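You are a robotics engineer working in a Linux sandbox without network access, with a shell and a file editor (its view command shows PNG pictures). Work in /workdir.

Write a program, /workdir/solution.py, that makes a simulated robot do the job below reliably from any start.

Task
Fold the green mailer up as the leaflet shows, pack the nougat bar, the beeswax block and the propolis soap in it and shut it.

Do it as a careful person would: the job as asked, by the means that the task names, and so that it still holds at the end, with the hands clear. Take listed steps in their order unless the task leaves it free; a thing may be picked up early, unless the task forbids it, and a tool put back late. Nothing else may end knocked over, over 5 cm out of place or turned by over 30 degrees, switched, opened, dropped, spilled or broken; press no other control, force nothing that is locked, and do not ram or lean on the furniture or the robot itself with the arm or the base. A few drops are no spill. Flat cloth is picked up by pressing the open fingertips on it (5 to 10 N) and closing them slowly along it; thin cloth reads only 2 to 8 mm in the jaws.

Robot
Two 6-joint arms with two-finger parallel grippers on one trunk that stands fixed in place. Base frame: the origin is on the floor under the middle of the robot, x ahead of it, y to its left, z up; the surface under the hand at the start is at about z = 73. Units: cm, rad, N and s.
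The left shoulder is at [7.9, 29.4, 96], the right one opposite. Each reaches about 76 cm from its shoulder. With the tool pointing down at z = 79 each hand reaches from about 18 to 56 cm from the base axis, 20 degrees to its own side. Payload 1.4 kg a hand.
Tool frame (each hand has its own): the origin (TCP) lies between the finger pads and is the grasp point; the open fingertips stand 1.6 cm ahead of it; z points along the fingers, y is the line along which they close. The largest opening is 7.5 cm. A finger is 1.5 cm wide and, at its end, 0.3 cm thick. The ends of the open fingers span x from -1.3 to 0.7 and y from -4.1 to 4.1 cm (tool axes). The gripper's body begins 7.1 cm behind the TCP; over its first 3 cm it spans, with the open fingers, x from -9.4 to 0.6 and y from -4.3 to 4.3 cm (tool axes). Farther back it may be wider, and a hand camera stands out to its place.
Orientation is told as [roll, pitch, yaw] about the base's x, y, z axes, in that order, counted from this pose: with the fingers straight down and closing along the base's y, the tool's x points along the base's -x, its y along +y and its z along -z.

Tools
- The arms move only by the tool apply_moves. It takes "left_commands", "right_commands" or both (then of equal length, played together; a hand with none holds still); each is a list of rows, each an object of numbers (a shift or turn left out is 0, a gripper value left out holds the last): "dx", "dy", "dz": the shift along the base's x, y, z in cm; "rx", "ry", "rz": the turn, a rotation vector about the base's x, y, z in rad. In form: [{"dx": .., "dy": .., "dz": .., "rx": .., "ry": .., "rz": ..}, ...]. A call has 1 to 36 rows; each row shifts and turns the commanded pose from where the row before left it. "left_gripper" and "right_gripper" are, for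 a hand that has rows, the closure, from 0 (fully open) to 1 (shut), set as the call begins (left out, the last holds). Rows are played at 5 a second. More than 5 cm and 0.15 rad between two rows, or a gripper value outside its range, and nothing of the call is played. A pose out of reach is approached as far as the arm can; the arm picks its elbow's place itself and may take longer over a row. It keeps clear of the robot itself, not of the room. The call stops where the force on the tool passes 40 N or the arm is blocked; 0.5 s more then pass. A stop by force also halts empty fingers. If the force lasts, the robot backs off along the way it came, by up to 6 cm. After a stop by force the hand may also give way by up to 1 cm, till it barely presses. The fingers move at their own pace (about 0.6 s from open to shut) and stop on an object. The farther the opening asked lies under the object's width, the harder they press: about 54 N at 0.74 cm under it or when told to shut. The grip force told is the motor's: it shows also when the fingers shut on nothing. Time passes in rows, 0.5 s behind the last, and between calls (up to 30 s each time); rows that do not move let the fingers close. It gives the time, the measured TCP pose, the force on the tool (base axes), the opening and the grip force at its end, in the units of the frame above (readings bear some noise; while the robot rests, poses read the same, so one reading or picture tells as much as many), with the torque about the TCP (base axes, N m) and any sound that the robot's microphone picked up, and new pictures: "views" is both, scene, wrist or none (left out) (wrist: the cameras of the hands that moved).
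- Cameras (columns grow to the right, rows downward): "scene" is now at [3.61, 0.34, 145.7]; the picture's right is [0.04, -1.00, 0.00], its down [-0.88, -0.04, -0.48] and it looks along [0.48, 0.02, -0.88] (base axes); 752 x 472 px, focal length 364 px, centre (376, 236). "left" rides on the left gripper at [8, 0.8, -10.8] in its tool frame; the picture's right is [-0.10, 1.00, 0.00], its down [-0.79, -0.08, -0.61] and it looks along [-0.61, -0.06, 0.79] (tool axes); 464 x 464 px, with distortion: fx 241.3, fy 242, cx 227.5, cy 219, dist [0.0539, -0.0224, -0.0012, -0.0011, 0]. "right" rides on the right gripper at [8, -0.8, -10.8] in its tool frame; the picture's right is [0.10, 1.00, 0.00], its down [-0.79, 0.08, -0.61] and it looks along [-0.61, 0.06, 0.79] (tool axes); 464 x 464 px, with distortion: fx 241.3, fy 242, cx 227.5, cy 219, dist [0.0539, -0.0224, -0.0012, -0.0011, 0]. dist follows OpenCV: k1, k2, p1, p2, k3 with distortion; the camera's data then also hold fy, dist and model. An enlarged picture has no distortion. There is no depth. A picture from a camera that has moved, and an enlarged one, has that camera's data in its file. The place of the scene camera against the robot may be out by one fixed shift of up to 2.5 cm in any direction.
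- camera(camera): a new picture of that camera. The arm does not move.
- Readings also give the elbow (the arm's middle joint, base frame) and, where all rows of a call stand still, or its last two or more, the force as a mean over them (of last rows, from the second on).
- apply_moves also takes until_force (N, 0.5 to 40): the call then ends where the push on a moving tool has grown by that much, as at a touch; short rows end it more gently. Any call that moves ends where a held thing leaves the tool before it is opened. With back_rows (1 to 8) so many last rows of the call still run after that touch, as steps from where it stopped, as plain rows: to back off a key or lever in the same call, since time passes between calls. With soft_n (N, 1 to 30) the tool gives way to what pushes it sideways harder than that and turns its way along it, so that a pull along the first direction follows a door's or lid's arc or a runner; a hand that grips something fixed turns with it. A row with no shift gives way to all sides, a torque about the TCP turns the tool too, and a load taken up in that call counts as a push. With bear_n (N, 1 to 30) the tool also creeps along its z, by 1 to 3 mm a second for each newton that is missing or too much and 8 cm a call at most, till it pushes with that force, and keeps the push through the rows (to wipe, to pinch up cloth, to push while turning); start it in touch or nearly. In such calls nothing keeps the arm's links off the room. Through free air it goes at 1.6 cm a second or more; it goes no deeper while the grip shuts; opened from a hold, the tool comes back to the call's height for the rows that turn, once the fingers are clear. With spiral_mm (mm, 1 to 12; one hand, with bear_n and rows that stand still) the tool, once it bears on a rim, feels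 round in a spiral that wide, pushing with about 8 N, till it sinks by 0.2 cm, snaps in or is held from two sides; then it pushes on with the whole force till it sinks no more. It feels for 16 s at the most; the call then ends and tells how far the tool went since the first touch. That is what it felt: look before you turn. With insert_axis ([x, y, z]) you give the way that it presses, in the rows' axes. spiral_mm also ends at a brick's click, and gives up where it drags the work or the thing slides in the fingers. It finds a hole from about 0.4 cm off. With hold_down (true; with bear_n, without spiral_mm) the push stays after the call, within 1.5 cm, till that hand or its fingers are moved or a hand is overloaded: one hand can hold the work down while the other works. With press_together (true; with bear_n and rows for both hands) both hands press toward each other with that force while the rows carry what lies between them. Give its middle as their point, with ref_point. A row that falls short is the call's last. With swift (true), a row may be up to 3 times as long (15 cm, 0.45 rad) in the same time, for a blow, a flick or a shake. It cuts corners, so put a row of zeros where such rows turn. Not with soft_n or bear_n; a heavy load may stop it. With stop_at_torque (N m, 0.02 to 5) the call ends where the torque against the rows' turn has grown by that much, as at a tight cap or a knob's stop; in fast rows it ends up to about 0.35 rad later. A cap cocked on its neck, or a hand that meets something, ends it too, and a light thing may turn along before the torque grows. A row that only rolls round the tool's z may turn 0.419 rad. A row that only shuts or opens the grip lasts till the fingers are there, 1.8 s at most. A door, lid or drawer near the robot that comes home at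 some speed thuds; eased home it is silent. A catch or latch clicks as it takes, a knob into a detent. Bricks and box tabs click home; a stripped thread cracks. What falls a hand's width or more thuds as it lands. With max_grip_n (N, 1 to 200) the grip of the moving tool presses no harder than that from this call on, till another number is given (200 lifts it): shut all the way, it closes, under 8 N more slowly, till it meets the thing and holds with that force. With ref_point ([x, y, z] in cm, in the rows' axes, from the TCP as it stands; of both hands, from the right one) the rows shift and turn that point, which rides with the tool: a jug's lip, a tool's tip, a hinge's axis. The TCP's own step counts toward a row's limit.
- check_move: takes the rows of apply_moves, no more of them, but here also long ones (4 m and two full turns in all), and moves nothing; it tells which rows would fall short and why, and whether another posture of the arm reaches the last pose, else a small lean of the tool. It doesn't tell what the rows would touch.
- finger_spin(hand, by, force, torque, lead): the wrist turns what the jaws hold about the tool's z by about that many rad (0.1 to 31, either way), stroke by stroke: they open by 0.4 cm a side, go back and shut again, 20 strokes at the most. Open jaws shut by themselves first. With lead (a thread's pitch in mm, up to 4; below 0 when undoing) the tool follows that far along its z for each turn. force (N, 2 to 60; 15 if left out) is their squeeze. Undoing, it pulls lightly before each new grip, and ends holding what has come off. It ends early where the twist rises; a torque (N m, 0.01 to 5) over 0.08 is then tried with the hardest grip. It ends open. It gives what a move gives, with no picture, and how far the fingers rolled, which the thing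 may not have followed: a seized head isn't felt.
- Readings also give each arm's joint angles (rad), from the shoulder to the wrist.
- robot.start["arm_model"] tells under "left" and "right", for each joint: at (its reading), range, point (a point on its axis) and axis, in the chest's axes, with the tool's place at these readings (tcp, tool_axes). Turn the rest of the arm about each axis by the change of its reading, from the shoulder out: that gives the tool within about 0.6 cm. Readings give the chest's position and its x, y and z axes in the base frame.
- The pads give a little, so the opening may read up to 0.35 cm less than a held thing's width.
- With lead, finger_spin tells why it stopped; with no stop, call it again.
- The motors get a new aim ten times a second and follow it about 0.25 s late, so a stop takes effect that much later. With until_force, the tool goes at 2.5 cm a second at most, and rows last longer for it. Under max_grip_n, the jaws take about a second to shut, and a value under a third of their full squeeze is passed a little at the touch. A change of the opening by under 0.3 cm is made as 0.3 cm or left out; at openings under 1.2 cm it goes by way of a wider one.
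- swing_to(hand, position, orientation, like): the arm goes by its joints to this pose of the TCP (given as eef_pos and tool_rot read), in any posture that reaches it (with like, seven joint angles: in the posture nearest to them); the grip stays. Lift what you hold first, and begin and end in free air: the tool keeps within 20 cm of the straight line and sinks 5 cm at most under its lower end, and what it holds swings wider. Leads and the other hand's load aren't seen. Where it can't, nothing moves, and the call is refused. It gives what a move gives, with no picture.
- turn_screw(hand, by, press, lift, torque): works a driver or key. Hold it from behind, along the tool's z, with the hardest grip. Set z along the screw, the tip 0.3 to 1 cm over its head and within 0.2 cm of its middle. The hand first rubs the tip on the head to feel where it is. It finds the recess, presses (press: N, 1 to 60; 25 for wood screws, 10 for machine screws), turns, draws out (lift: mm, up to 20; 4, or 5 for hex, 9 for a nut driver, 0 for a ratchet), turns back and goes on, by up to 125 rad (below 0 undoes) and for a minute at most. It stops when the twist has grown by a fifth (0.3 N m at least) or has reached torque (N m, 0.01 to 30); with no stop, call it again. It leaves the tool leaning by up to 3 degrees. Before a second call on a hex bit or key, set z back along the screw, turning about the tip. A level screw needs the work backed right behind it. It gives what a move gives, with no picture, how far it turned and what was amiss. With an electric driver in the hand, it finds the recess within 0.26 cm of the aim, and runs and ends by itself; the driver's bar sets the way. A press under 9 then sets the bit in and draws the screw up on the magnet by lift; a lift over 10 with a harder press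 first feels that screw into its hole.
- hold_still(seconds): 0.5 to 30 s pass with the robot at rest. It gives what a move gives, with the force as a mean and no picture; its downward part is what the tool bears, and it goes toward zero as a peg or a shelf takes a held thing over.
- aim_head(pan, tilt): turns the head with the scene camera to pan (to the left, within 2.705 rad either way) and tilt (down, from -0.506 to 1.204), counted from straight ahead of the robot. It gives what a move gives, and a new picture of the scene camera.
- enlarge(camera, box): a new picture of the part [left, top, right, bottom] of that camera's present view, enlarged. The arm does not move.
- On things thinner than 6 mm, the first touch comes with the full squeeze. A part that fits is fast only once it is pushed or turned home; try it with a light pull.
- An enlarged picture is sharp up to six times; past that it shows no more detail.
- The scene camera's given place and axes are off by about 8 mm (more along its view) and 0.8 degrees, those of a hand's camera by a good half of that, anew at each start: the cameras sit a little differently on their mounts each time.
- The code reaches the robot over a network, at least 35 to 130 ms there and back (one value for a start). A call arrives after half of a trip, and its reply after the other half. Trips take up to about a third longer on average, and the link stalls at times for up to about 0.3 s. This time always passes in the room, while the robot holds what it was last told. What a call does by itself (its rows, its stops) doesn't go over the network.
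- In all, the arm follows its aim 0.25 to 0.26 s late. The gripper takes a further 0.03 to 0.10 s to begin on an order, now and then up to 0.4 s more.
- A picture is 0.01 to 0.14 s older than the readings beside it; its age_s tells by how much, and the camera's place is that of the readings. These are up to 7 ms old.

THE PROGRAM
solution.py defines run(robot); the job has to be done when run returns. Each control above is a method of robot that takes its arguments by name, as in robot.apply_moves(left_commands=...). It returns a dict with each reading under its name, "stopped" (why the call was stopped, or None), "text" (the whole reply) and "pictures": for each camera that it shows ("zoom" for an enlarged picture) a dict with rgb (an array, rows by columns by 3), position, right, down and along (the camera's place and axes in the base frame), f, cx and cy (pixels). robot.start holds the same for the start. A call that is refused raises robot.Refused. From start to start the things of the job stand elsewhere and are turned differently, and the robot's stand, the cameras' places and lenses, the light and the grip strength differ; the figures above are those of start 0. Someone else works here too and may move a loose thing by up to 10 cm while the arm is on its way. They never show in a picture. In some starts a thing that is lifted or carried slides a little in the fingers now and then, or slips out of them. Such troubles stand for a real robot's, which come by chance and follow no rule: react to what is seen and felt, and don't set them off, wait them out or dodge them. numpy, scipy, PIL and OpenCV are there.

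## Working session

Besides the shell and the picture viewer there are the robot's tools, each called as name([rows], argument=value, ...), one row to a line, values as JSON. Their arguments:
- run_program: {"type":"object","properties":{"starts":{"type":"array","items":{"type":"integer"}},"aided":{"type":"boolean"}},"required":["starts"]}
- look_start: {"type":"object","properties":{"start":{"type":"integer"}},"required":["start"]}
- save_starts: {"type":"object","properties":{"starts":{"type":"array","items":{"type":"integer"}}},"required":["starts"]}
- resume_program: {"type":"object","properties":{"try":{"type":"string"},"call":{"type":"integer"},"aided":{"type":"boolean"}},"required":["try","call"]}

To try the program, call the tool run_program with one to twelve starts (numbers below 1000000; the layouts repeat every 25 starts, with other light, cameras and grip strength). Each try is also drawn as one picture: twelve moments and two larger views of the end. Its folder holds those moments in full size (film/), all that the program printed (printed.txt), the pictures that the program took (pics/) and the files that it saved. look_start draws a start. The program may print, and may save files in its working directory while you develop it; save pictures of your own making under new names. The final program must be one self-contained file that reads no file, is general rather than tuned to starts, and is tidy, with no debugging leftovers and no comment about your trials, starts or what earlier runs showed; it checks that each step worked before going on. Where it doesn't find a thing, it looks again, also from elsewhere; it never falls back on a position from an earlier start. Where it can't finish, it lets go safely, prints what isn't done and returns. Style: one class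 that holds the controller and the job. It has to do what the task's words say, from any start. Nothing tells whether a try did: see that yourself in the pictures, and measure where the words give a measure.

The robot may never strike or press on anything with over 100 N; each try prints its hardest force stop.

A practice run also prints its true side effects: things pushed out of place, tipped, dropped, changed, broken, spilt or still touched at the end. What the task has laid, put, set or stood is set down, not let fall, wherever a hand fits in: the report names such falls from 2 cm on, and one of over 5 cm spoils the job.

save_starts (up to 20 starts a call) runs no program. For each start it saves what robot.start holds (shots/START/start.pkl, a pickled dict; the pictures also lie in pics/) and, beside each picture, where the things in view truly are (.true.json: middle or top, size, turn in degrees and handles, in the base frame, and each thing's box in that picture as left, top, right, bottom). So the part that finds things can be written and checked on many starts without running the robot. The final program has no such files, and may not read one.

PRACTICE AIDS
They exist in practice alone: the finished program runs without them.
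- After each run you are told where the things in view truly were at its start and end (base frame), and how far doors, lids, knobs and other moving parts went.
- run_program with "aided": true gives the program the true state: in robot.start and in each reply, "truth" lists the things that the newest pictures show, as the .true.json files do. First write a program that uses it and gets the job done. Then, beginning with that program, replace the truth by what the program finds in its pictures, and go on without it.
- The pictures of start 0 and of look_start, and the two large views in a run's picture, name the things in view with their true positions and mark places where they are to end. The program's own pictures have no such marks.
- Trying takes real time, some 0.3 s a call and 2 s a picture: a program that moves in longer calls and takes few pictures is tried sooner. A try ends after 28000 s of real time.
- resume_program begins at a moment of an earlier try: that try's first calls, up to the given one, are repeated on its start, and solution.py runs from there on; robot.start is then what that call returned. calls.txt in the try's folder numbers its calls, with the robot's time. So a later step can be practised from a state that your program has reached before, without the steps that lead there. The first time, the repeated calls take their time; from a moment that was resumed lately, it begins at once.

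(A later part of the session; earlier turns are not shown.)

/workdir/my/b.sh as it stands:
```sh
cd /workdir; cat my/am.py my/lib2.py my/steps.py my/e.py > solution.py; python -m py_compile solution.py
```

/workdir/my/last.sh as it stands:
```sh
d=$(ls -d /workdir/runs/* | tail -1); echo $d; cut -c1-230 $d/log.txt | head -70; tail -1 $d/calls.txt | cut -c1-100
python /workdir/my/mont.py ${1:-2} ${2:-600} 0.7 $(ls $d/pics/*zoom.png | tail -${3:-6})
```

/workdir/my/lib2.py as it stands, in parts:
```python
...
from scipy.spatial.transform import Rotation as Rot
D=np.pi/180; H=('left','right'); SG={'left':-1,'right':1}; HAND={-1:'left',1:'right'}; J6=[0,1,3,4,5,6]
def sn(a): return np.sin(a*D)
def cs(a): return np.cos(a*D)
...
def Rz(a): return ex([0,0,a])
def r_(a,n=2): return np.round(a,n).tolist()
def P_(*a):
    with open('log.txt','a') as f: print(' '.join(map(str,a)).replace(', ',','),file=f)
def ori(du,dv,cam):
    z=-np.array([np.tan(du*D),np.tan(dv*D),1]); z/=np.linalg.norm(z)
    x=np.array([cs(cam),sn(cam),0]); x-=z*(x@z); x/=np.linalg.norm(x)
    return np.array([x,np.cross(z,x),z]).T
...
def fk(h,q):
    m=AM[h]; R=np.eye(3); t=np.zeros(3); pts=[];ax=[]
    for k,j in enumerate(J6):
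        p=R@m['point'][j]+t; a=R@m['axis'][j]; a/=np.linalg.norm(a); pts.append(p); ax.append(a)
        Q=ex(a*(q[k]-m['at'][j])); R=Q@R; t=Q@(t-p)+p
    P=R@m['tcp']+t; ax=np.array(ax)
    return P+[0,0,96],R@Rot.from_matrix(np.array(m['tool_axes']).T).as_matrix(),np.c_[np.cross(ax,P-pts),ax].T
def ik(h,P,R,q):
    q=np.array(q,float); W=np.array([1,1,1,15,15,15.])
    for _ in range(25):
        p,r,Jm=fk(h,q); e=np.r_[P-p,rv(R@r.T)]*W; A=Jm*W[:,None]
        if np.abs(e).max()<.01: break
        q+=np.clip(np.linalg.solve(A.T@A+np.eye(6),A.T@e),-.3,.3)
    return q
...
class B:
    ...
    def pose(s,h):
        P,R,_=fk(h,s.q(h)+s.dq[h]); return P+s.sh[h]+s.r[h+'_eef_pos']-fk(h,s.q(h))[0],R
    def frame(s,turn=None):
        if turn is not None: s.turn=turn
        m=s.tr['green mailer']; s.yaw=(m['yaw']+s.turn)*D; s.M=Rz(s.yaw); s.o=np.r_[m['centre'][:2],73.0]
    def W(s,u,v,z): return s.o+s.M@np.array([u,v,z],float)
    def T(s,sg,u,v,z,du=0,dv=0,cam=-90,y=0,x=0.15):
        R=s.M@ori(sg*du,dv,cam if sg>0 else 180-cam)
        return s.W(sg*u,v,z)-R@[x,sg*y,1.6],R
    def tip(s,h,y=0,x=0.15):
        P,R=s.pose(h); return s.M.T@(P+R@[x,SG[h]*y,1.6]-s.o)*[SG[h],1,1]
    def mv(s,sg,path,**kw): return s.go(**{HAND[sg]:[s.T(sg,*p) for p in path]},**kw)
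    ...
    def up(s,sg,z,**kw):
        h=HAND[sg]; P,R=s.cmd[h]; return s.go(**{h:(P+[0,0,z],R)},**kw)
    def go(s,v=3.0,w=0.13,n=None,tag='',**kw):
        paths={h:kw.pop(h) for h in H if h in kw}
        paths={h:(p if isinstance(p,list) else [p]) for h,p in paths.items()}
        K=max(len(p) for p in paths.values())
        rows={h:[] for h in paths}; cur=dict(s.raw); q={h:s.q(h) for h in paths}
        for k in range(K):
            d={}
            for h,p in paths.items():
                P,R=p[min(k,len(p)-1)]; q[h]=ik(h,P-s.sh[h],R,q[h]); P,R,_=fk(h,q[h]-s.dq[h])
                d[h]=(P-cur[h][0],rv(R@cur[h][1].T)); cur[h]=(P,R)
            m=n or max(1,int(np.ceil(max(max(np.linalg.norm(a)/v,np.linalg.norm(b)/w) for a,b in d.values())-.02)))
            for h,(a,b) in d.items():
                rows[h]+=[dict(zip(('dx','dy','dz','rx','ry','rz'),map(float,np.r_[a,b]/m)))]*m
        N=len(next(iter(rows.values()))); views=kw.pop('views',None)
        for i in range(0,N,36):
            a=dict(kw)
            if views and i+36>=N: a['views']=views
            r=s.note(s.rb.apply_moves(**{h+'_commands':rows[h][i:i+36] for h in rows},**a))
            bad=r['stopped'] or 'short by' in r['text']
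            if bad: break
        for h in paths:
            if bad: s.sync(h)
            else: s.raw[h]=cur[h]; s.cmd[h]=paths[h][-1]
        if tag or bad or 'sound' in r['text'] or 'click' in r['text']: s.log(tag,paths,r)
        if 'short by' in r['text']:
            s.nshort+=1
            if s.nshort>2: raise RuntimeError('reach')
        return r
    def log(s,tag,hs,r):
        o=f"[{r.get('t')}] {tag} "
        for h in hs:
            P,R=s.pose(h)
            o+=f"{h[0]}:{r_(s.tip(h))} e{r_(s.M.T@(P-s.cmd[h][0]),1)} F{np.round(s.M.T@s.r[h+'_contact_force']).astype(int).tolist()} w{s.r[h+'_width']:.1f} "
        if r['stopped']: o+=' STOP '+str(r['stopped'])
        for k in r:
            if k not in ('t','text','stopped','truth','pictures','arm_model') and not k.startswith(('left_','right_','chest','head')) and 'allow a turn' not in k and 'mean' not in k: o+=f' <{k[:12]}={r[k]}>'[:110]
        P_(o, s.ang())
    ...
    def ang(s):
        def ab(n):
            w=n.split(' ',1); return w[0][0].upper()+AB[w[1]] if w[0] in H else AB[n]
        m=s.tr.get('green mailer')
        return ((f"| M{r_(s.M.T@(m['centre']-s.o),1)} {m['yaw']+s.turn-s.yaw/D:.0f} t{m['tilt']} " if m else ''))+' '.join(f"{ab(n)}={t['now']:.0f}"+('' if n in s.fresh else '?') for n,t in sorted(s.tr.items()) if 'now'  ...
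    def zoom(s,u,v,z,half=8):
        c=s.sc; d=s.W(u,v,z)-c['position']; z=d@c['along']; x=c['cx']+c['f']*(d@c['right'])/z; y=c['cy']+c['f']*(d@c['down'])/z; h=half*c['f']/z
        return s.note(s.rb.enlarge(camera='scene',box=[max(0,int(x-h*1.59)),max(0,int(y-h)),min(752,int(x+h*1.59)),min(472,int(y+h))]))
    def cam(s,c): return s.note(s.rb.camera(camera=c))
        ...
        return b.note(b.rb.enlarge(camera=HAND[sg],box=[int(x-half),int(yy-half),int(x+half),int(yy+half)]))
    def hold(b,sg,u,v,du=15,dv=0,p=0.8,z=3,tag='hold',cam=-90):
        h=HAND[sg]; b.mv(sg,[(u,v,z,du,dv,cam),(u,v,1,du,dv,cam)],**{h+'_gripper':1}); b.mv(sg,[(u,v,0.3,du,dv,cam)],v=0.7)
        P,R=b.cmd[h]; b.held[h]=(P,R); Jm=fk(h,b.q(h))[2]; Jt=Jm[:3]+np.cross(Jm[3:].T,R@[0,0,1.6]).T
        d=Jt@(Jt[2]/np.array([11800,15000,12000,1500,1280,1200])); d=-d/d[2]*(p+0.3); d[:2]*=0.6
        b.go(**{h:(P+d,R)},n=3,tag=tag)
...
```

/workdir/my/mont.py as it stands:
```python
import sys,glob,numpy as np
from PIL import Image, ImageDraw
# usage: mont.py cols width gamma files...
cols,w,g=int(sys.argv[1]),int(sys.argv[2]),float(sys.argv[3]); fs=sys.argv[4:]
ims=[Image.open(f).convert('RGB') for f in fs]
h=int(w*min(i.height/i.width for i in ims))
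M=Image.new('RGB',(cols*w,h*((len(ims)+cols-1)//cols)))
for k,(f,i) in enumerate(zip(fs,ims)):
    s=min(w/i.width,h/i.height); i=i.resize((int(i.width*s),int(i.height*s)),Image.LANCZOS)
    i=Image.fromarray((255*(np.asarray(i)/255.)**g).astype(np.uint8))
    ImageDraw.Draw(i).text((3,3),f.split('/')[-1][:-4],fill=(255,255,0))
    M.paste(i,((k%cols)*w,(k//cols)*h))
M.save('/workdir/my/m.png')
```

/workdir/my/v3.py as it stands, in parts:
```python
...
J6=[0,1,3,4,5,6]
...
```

```bash
cd /workdir; bash my/last.sh 3 600 6 2>/dev/null
```

```text
/workdir/runs/036_start15
[6.9] press l:[7.06,0.07,0.05] e[-0.1,0.1,0.0] F[0,6,-1] w0.0 r:[2.98,0.22,0.44] e[-0.0,0.2,0.4] F[2,-1,4] w0.0  | M[-0.1,-0.0,0.1] 0 t0 
[9.7] drag l:[4.96,5.11,3.33] e[0.0,0.0,0.0] F[-4,-5,4] w0.0 r:[2.77,2.01,0.45] e[0.0,0.0,0.0] F[1,0,2] w0.0  STOP stopped in row 8 (left hand): the force on the tool passed its limit at 47 N (the readings are from after the stop)
[23.2] rel l:[7.06,-0.12,3.85] e[-0.0,-0.1,-0.1] F[0,1,-2] w0.0 r:[2.84,-0.07,4.01] e[-0.2,-0.1,0.0] F[0,1,-1] w0.0  <stops so far=1,the hardest at 47 N> | M[0.2,3.3,0.2] -12 t0 
[26.4] hold l:[6.86,-2.68,0.28] e[0.5,-0.0,1.5] F[-3,3,20] w0.0  <stops so far=1,the hardest at 47 N> | M[0.0,0.0,0.2] 0 t0 
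edge [9.1,-2.62,0.23]
up [8.94,-2.62,2.4] | M[-0.1,-0.0,0.8] 0 t8 B=8 F=3 Lo=1
lean [9.2,-2.52,1.07] | M[0.0,0.0,0.4] 0 t3 B=3 F=3 Lo=1
under [8.69,-2.69,0.24] | M[-0.4,0.0,0.2] 0 t0 F=1
[39.9] hold l:[0.67,-3.03,0.44] e[0.6,-0.0,1.6] F[-6,2,16] w0.0  <stops so far=1,the hardest at 47 N> | M[-1.5,-0.3,0.1] -1 t0 
45 [7.16,-2.93,3.01] [-0.3,-0.1,0.0] [-1.0,2.0,-3.0] | M[-1.5,-0.3,0.1] -1 t0 
60 [6.51,-3.01,3.62] [-0.1,-0.2,0.0] [0.0,1.0,-3.0] | M[-1.5,-0.3,0.1] -1 t0 
75 [5.51,-2.92,4.0] [-0.2,-0.1,0.0] [0.0,-2.0,0.0] | M[-1.5,-0.3,0.1] -1 t0 
90 [4.47,-2.85,4.26] [-0.3,-0.0,0.2] [2.0,-2.0,0.0] | M[-1.5,-0.3,0.1] -1 t0 
105 [3.56,-2.78,4.22] [-0.2,0.0,0.3] [2.0,-2.0,0.0] | M[-1.5,-0.3,0.1] -1 t0 
120 [2.65,-2.9,3.78] [-0.2,-0.1,0.2] [1.0,-3.0,1.0] | M[-1.5,-0.3,0.1] -1 t0 
135 [1.84,-2.87,3.07] [-0.2,-0.1,0.1] [2.0,-2.0,1.0] | M[-1.5,-0.3,0.1] -1 t0 
148 [1.71,-3.0,2.48] [0.2,-0.2,0.1] [8.0,-1.0,5.0] | M[-1.5,-0.3,0.1] -1 t0 
160 [1.76,-3.22,1.7] [0.6,-0.4,0.1] [9.0,-0.0,8.0] | M[-1.5,-0.3,0.1] -1 t0 
[50.2] rel r:[8.64,-2.83,8.15] e[-0.1,-0.0,-0.0] F[0,-1,-1] w4.0  <stops so far=1,the hardest at 47 N> | M[-1.5,-0.3,0.1] -1 t0 
38 50.3 s enlarge
```

View /workdir/my/m.png

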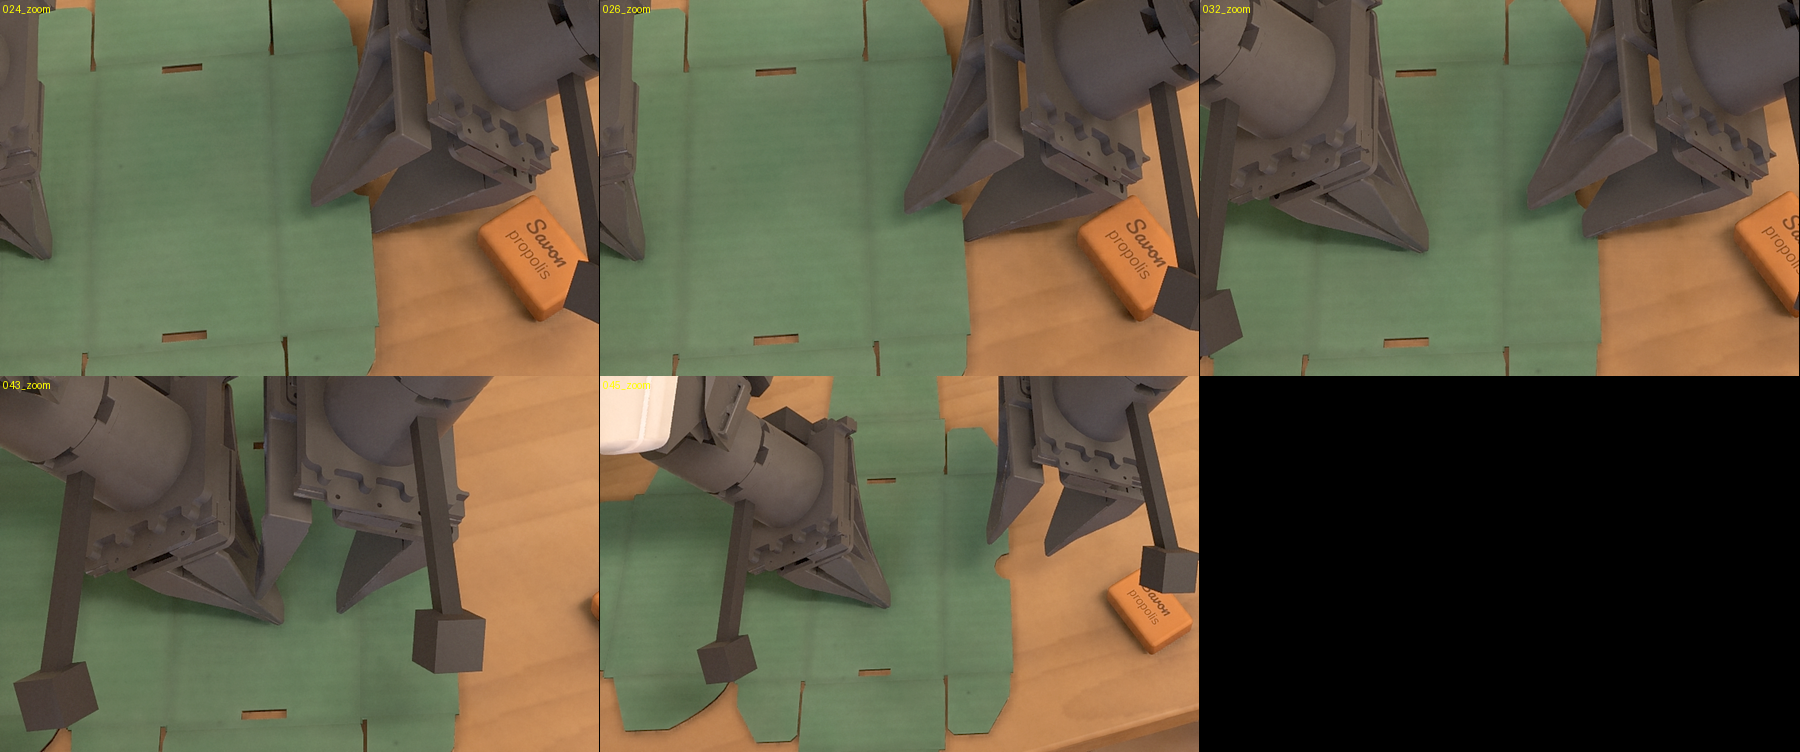

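```bash
cd /workdir
cat > my/k.py <<'E'
import glob,sys,numpy as np
exec(open('my/am.py').read()); exec(open('my/lib2.py').read())
X=[];Y=[]
for f in sorted(glob.glob('runs/02*/rec.txt')):
    for l in open(f):
        h,cP,cR,P,rot,q,F,Tq=eval(l); q=np.array(q)[J6]
        if np.linalg.norm(F)<7: continue
        qc=ik(h,np.array(cP),np.array(cR),q); Jm=fk(h,q)[2]; tau=Jm.T@np.r_[F,np.array(Tq)*100]
        X.append(q-qc); Y.append(tau)
X=np.array(X);Y=np.array(Y); print(len(X))
for j in range(6):
    k=(X[:,j]@Y[:,j])/(X[:,j]@X[:,j]); print(j,'k %.0f  inv %.0f  tau sd %.0f resid %.0f  dq sd deg %.2f'%(k,(Y[:,j]@Y[:,j])/(X[:,j]@Y[:,j]),Y[:,j].std(),(Y[:,j]-k*X[:,j]).std(),np.degrees(X[:,j].std())))
A=np.linalg.lstsq(Y,X,rcond=None)[0]; np.set_printoptions(precision=2,suppress=True); print(A.T*1e4); print(np.degrees((X-Y@A).std(0)))
import cv2
im=np.full((400,1800,3),255,np.uint8)
for j in range(6):
    for x,y in zip(X[:,j],Y[:,j]): cv2.circle(im,(int(150+300*j+140*x/abs(X[:,j]).max()),int(200-190*y/abs(Y[:,j]).max())),2,(0,0,0),-1)
    cv2.putText(im,'%.1fdeg %.0fNcm'%(np.degrees(abs(X[:,j]).max()),abs(Y[:,j]).max()),(300*j+10,20),0,.6,(0,0,200),1); cv2.line(im,(150+300*j,0),(150+300*j,400),(200,0,0))
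cv2.line(im,(0,200),(1800,200),(200,0,0)); cv2.imwrite('my/m.png',im)
E
python my/k.py
```

```text
42
0 k 18759  inv 55361  tau sd 124 resid 103  dq sd deg 0.25
1 k 32557  inv 44104  tau sd 190 resid 142  dq sd deg 0.41
2 k 921  inv 241042  tau sd 152 resid 152  dq sd deg 0.46
3 k 1753  inv 2276  tau sd 74 resid 60  dq sd deg 2.11
4 k 1297  inv 1387  tau sd 38 resid 14  dq sd deg 1.52
5 k 1299  inv 1499  tau sd 17 resid 9  dq sd deg 0.84
[[ 0.06  0.07 -0.07 -0.14 -0.27  1.27]
 [ 0.39  0.16  0.03  0.1   0.23 -1.84]
 [-0.4   0.27 -0.21 -0.3   0.09  3.8 ]
 [ 1.23 -1.15  1.45  0.22 -4.35 -3.81]
 [-0.02  0.46 -0.68  1.39  6.37 -2.69]
 [ 0.18 -0.06  0.05 -0.97 -0.72  8.2 ]]
[0.18 0.2  0.44 1.02 0.55 0.29]
```

View /workdir/my/m.png

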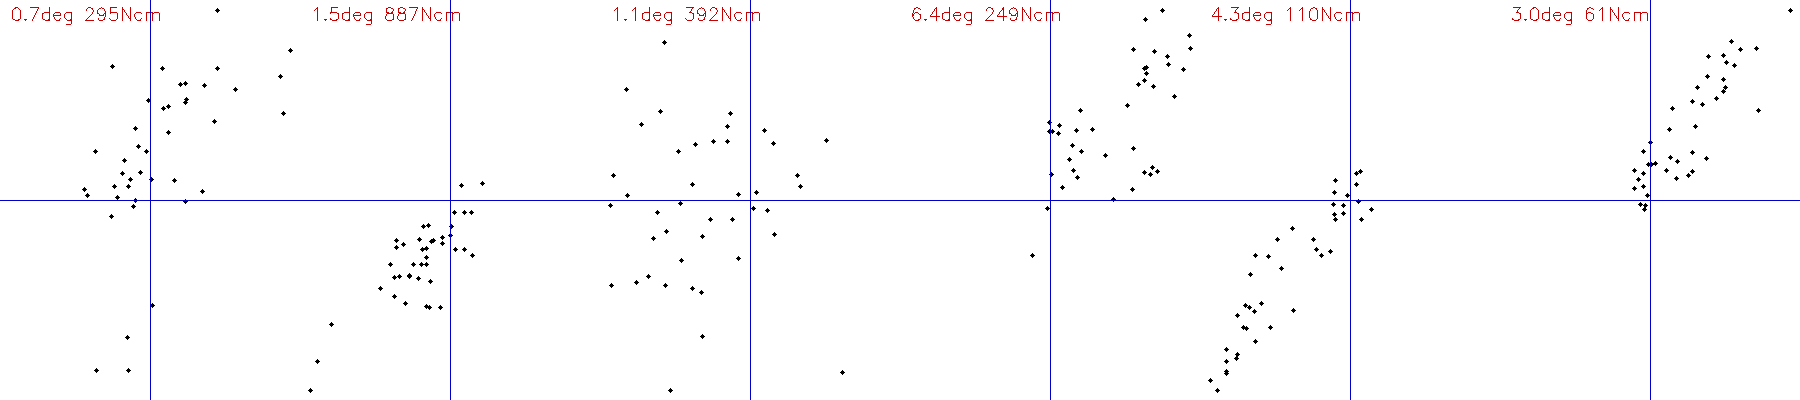

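```bash
cd /workdir; python - <<'E'
s=open('/workdir/my/lib2.py').read()
s=s.replace("""cam=-90,y=0,x=0.15):
        R=s.M@ori(sg*du,dv,cam if sg>0 else 180-cam)
        return s.W(sg*u,v,z)-R@[x,sg*y,1.6],R""","""cam=-90,y=0,F=(0,0,0),x=0.15):
        R=s.M@ori(sg*du,dv,cam if sg>0 else 180-cam); t=R@[x,sg*y,TIP]
        F=s.M@(np.array(F,float)*[sg,1,1])
        return s.W(sg*u,v,z)-t,R,np.r_[F,np.cross(t,F)]""")
s=s.replace("P+R@[x,SG[h]*y,1.6]-s.o","P+R@[x,SG[h]*y,TIP]-s.o")
s=s.replace("J6=[0,1,3,4,5,6]\n","J6=[0,1,3,4,5,6]; TIP=1.8; KJ=np.array([25000,35000,35000,1600,1280,1280.])\n")
s=s.replace("P,R=p[min(k,len(p)-1)]; q[h]=ik(h,P-s.sh[h],R,q[h]); P,R,_=fk(h,q[h]-s.dq[h])","P,R,*F=p[min(k,len(p)-1)]; q[h]=ik(h,P-s.sh[h],R,q[h]); P,R,_=fk(h,q[h]-s.dq[h]+(F[0]@fk(h,q[h])[2]/KJ if F else 0))")
s=s.replace("P,R=s.cmd[h]; return s.go(**{h:(P+[0,0,z],R)}","P,R=s.cmd[h][:2]; return s.go(**{h:(P+[0,0,z],R)}")
i=s.index("    def hold(")
s=s[:i]+'''    def hold(b,sg,u,v,du=15,dv=0,F=(0,0,-20),z=3,tag='hold',cam=-90):
        h=HAND[sg]; o=(du,dv,cam,0); b.mv(sg,[(u,v,z,*o),(u,v,1,*o)],**{h+'_gripper':1}); b.mv(sg,[(u,v,0.1,*o,(0,0,-3))],v=0.7)
        b.held[h]=(u,v,0.1,*o); b.mv(sg,[(u,v,0.1,*o,F)],v=1,tag=tag)
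    def unhold(b,sg,z=3):
        p=b.held[HAND[sg]]; b.mv(sg,[p,(*p[:2],z,*p[3:])],v=1.2)
    def st(b,tag,sg,y=0):
        h=HAND[sg]; o=HAND[-sg]
        P_(tag,r_(b.tip(h,y)),'e',r_(b.M.T@(b.pose(h)[0]-b.cmd[h][0])*[sg,1,1],1),'F',np.round(b.M.T@b.r[h+'_contact_force']*[sg,1,1]).astype(int).tolist(),'oth',r_(b.tip(o),1),np.round(b.M.T@b.r[o+'_contact_force']*[-sg,1,1]).astype(int).tolist(),b.ang())
'''
s=s.replace("and 'mean' not in k:","and 'mean' not in k and 'stops so' not in k:")
open('/workdir/my/lib2.py','w').write(s)
E
cat > my/steps.py <<'E'
def drag(b,pts,goal,lean=20,dv=-15,N=5):
    def at(z,f=0): return dict(left=b.T(-1,*pts[0],z,lean,dv,-90,0,(0,0,-f)),right=b.T(1,*pts[1],z,lean,dv,-90,0,(0,0,-f)))
    b.go(**at(5),left_gripper=1,right_gripper=1); b.go(**at(1)); b.go(**at(.1,N),v=.6,tag='press')
    a=np.r_[b.o[:2],b.yaw]; g=np.r_[goal[:2],goal[2]*D]; L=[];R=[]
    for t in np.linspace(0,1,9)[1:]:
        x=a+(g-a)*t; b.o[:2]=x[:2]; b.yaw=x[2]; b.M=Rz(x[2]); k=at(.1,N); L.append(k['left']); R.append(k['right'])
    b.go(left=L,right=R,v=1.2,tag='drag'); b.go(**at(0.7),v=0.1); b.go(**at(4),tag='rel')
def toedge(b,sg,u,v,o,sl=2):
    h=HAND[sg]
    def p(d,z,s=0,F=(0,0,0)): return (u+d,v+s,z,*o,F)
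    b.mv(sg,[p(0.5,3.0,sl),p(0.5,1.0,sl)],**{h+'_gripper':1-2*abs(o[3])/7.5}); b.mv(sg,[p(0.5,0,sl,(0,0,-2))],v=1)
    b.mv(sg,[p(0,0,-sl*.3,(-3,0,-2)),p(0,0,sl*.2,(-3,0,-2)),p(0,0,0,(-7,0,-2))],v=0.6); b.st('edge',sg,o[3])
E
cat > my/e.py <<'E'
def run(robot):
    b=B(robot); b.frame(-90)
    drag(b,((7,0),(3,0)),(38.5,-3,-90)); b.frame(); b.cam('scene')
    A=1; y=-1.5; v=-2.8
    b.hold(-1,0.8,v,35,0,F=(-6,0,-22)); b.frame()
    for N in (13,17):
        toedge(b,A,9.45,v,(8,0,-90,y))
        b.mv(A,[(9.45,v,0,8,0,-90,y,(-N,0,-1))],v=1); b.st('load',A,y)
        for a in (6,12,20,30,42,55,70):
            b.mv(A,[(4.65+4.8*cs(a),v,4.8*sn(a),8+a*.3,0,-90,y,(-np.interp(a,[6,25],[N,12]),0,0))],v=.6); b.st(a,A,y)
            if b.A('front wall')<a/3: break
        b.zoom(3,0,0,10)
        b.mv(A,[(4.65+4.8*cs(a),v,4.8*sn(a)+.3,8+a*.3,0,-90,y),(11,v,4,20,0,-90,y)],v=1); b.st('rel',A,y)
        if b.A('front wall')>8: break
E
bash my/b.sh
```

```text
(no output)
```

resume_program(try="runs/035_start15", call=2, aided=true)

```text
start 15: the program ran to its end; ended at 36 s after 25 calls; force stops 0; side effects: parcel is still touched; picture: runs/037_start15/film.png
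truly, at the start (base frame, cm): green mailer middle [45.6, -4.2, 73.1], turned -12.0 degrees; nougat bar middle [41.9, 25.3, 73.8], turned 0.0 degrees; green mailer inside top [45.6, -3.8, 73.3], turned -12.0 degrees; beeswax block middle [56.5, 21.8, 73.8], turned 171.0 degrees; propolis soap middle [33.4, -20.3, 73.9], turned -162.0 degrees; green mailer left front ear middle [34.4, -8.9, 73.1], turned to -0.0 degrees (shut 90.0, open 0.0); green mailer front wall middle [44.1, -11.0, 73.1], turned to 0.0 degrees (shut 90.0, open 0.0); green mailer left outer wall middle [35.0, -2.0, 73.1], turned to -0.0 degrees (shut 90.0, open 0.0); green mailer left wall top middle [32.3, -1.5, 73.1], turned to -0.0 degrees (shut 90.0, open 0.0); green mailer left inner wall middle [29.7, -0.9, 73.1], turned to 0.0 degrees (shut 90.0, open 0.0); green mailer right front ear middle [53.9, -12.9, 73.1], turned to -0.0 degrees (shut 90.0, open 0.0); green mailer left lid wing middle [39.7, 11.4, 73.1], turned to 0.0 degrees (shut 90.0, open 0.0); green mailer left back ear middle [37.2, 4.6, 73.1], turned to 0.0 degrees (shut 90.0, open 0.0); green mailer back wall middle [47.0, 2.8, 73.1], turned to -0.0 degrees (shut 90.0, open 0.0); green mailer right outer wall middle [56.1, -6.3, 73.1], turned to -0.0 degrees (shut 90.0, open 0.0); green mailer right wall top middle [58.8, -6.9, 73.1], turned to -0.0 degrees (shut 90.0, open 0.0)
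truly, at the end (base frame, cm): green mailer middle [39.7, -3.3, 73.1], turned -7.0 degrees; nougat bar middle [41.9, 25.3, 73.8], turned 0.0 degrees; green mailer inside top [39.7, -2.9, 73.3], turned -7.0 degrees; beeswax block middle [56.5, 21.8, 73.8], turned 171.0 degrees; propolis soap middle [33.4, -20.3, 73.9], turned -162.0 degrees; green mailer back wall middle [40.5, 3.7, 73.1], turned to 0.0 degrees (shut 90.0, open 0.0); green mailer front wall middle [38.8, -10.3, 73.1], turned to 0.0 degrees (shut 90.0, open 0.0); green mailer left outer wall middle [29.0, -1.9, 73.2], turned to 0.0 degrees (shut 90.0, open 0.0); green mailer left back ear middle [30.6, 4.8, 73.2], turned to 0.0 degrees (shut 90.0, open 0.0); green mailer left front ear middle [28.9, -8.9, 73.2], turned to 0.0 degrees (shut 90.0, open 0.0); green mailer left wall top middle [26.3, -1.6, 73.2], turned to -0.0 degrees (shut 90.0, open 0.0); green mailer lid middle [41.4, 10.5, 73.2], turned to 0.0 degrees (shut 90.0, open 0.0); green mailer right outer wall middle [50.3, -4.6, 73.2], turned to 0.0 degrees (shut 90.0, open 0.0); green mailer right back ear middle [50.4, 2.3, 73.2], turned to 0.0 degrees (shut 90.0, open 0.0); green mailer left lid wing middle [32.6, 11.7, 73.2], turned to 0.0 degrees (shut 90.0, open 0.0); green mailer left inner wall middle [23.6, -1.3, 73.2], turned to -0.0 degrees (shut 90.0, open 0.0)
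truly, parts that move: green mailer left front ear turns from 90 (shut) to 0 (open) degrees: -0 at the start, -0 to -0 on the way, 0 at the end; green mailer front wall turns from 90 (shut) to 0 (open) degrees: 0 at the start, 0 to 0.1 on the way, 0 at the end; green mailer left outer wall turns from 90 (shut) to 0 (open) degrees: -0 at the start, -0 to -0 on the way, 0 at the end; green mailer left wall top turns from 90 (shut) to 0 (open) degrees: -0 at the start, -0 to -0 on the way, -0 at the end; green mailer left inner wall turns from 90 (shut) to 0 (open) degrees: 0 at the start, 0 to 0 on the way, -0 at the end; green mailer right front ear turns from 90 (shut) to 0 (open) degrees: -0 at the start, -0 to -0 on the way, 0 at the end; green mailer left lid wing turns from 90 (shut) to 0 (open) degrees: 0 at the start, 0 to 0 on the way, 0 at the end; green mailer left back ear turns from 90 (shut) to 0 (open) degrees: 0 at the start, 0 to 0 on the way, 0 at the end
```

```bash
cd /workdir; bash my/last.sh 3 600 6 2>/dev/null; grep -n -E "camera|enlarge" $(ls -d runs/*|tail -1)/calls.txt
```

```text
/workdir/runs/037_start15
[7.0] press l:[7.12,-0.15,0.28] e[-0.1,-0.1,0.2] F[-1,0,10] w0.0 r:[3.34,-0.1,0.25] e[0.3,-0.1,0.2] F[0,2,6] w0.0  | M[0.0,0.0,0.1] 0 t0 
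[9.2] drag l:[6.88,1.89,0.37] e[0.1,1.8,0.3] F[0,6,3] w0.0 r:[3.23,1.47,0.29] e[0.2,1.4,0.2] F[1,3,6] w0.0  | M[0.3,2.5,0.2] -7 t0 
[13.5] rel l:[6.98,-0.07,3.66] e[0.0,-0.1,-0.3] F[1,1,-1] w0.0 r:[3.1,0.15,3.97] e[0.1,0.1,-0.0] F[0,1,-2] w0.0  | M[0.2,1.2,0.2] -7 t0 
[17.2] hold l:[0.92,-3.03,0.03] e[-0.1,-0.2,-0.1] F[-10,-2,27] w0.0  | M[0.0,0.0,0.1] 0 t0 
edge [7.26,-2.11,0.4] e [-2.0,0.7,0.5] F [-1,2,-2] oth [0.9,-3.0,0.0] [8,-1,26] | M[0.1,0.0,0.1] 0 t0 
load [5.04,-1.84,1.06] e [-4.0,0.9,1.3] F [-2,4,-2] oth [0.9,-3.0,0.0] [8,-1,26] | M[0.1,0.0,0.1] 0 t0 
6 [4.88,-1.95,1.74] e [-4.1,0.8,1.4] F [-1,2,0] oth [0.9,-3.0,0.0] [9,-1,26] | M[0.1,0.0,0.1] 0 t0 
rel [11.02,-2.75,4.08] e [0.0,0.0,0.1] F [-1,4,-1] oth [0.9,-3.0,0.0] [8,-1,27] | M[0.1,0.0,0.1] 0 t0 
edge [7.14,-2.22,0.38] e [-2.1,0.5,0.5] F [2,-2,0] oth [0.9,-3.0,0.0] [8,0,26] | M[0.1,0.0,0.1] 0 t0 
load [3.53,-1.63,1.57] e [-5.4,1.1,1.8] F [2,-2,0] oth [0.9,-3.0,0.0] [8,0,26] | M[0.1,0.0,0.1] 0 t0 
6 [3.56,-1.77,2.25] e [-5.3,1.0,2.0] F [-2,4,-1] oth [0.9,-3.0,0.0] [8,0,26] | M[0.1,0.0,0.1] 0 t0 
rel [11.05,-2.67,4.04] e [0.0,0.1,0.0] F [-1,2,0] oth [0.9,-3.0,0.0] [9,0,26] | M[0.1,0.0,0.1] 0 t0 
27 36.3 s apply_moves
1:1 0.1 s camera
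3:3 1.9 s camera
10:10 13.5 s camera
19:19 24.3 s enlarge
26:26 33.7 s enlarge
```

```bash
cd /workdir; ls my runs | head -120
```

```text
runs/034,035: start15 LEFT arm is really ~6.5deg off (not due to joint limit) -> wrist fit needs coarse +-60px search. far+high+upright hits joint 4 end
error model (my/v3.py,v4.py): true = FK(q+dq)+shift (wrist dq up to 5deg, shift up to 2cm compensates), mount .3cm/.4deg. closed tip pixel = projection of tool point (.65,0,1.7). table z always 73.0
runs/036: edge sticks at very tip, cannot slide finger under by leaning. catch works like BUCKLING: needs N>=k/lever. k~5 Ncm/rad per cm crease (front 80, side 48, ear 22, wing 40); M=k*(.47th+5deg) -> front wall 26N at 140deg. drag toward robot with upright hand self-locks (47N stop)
my:
am.py
b.sh
blank.png
e.py
e1.py
e10.py
e2.py
e3.py
e4.py
e5.py
e6.py
e7.py
e8.py
e9.py
geo.py
hview.py
ik.py
k.py
kfit.py
last.sh
leaf.png
lib0.py
lib1.py
lib2.py
m.png
mont.py
mont0.png
mont1.png
mont2.png
rect.png
rect.py
steps.py
t_left.png
t_right.png
top.py
v1.py
v2.py
v3.py
v4.py

runs:
003_start0
004_start10
005_start10
006_start10
007_start10
008_start10
009_start10
010_start10
011_start10
012_start10
013_start10
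014_start10
015_start10
016_start10
017_start10
018_start10
019_start10
020_start10
021_start10
022_start10
023_start10
024_start10
025_start10
026_start10
027_start10
028_start10
029_start10
030_start10
031_start10
032_start10
033_start10
034_start15
035_start15
036_start15
037_start15
```

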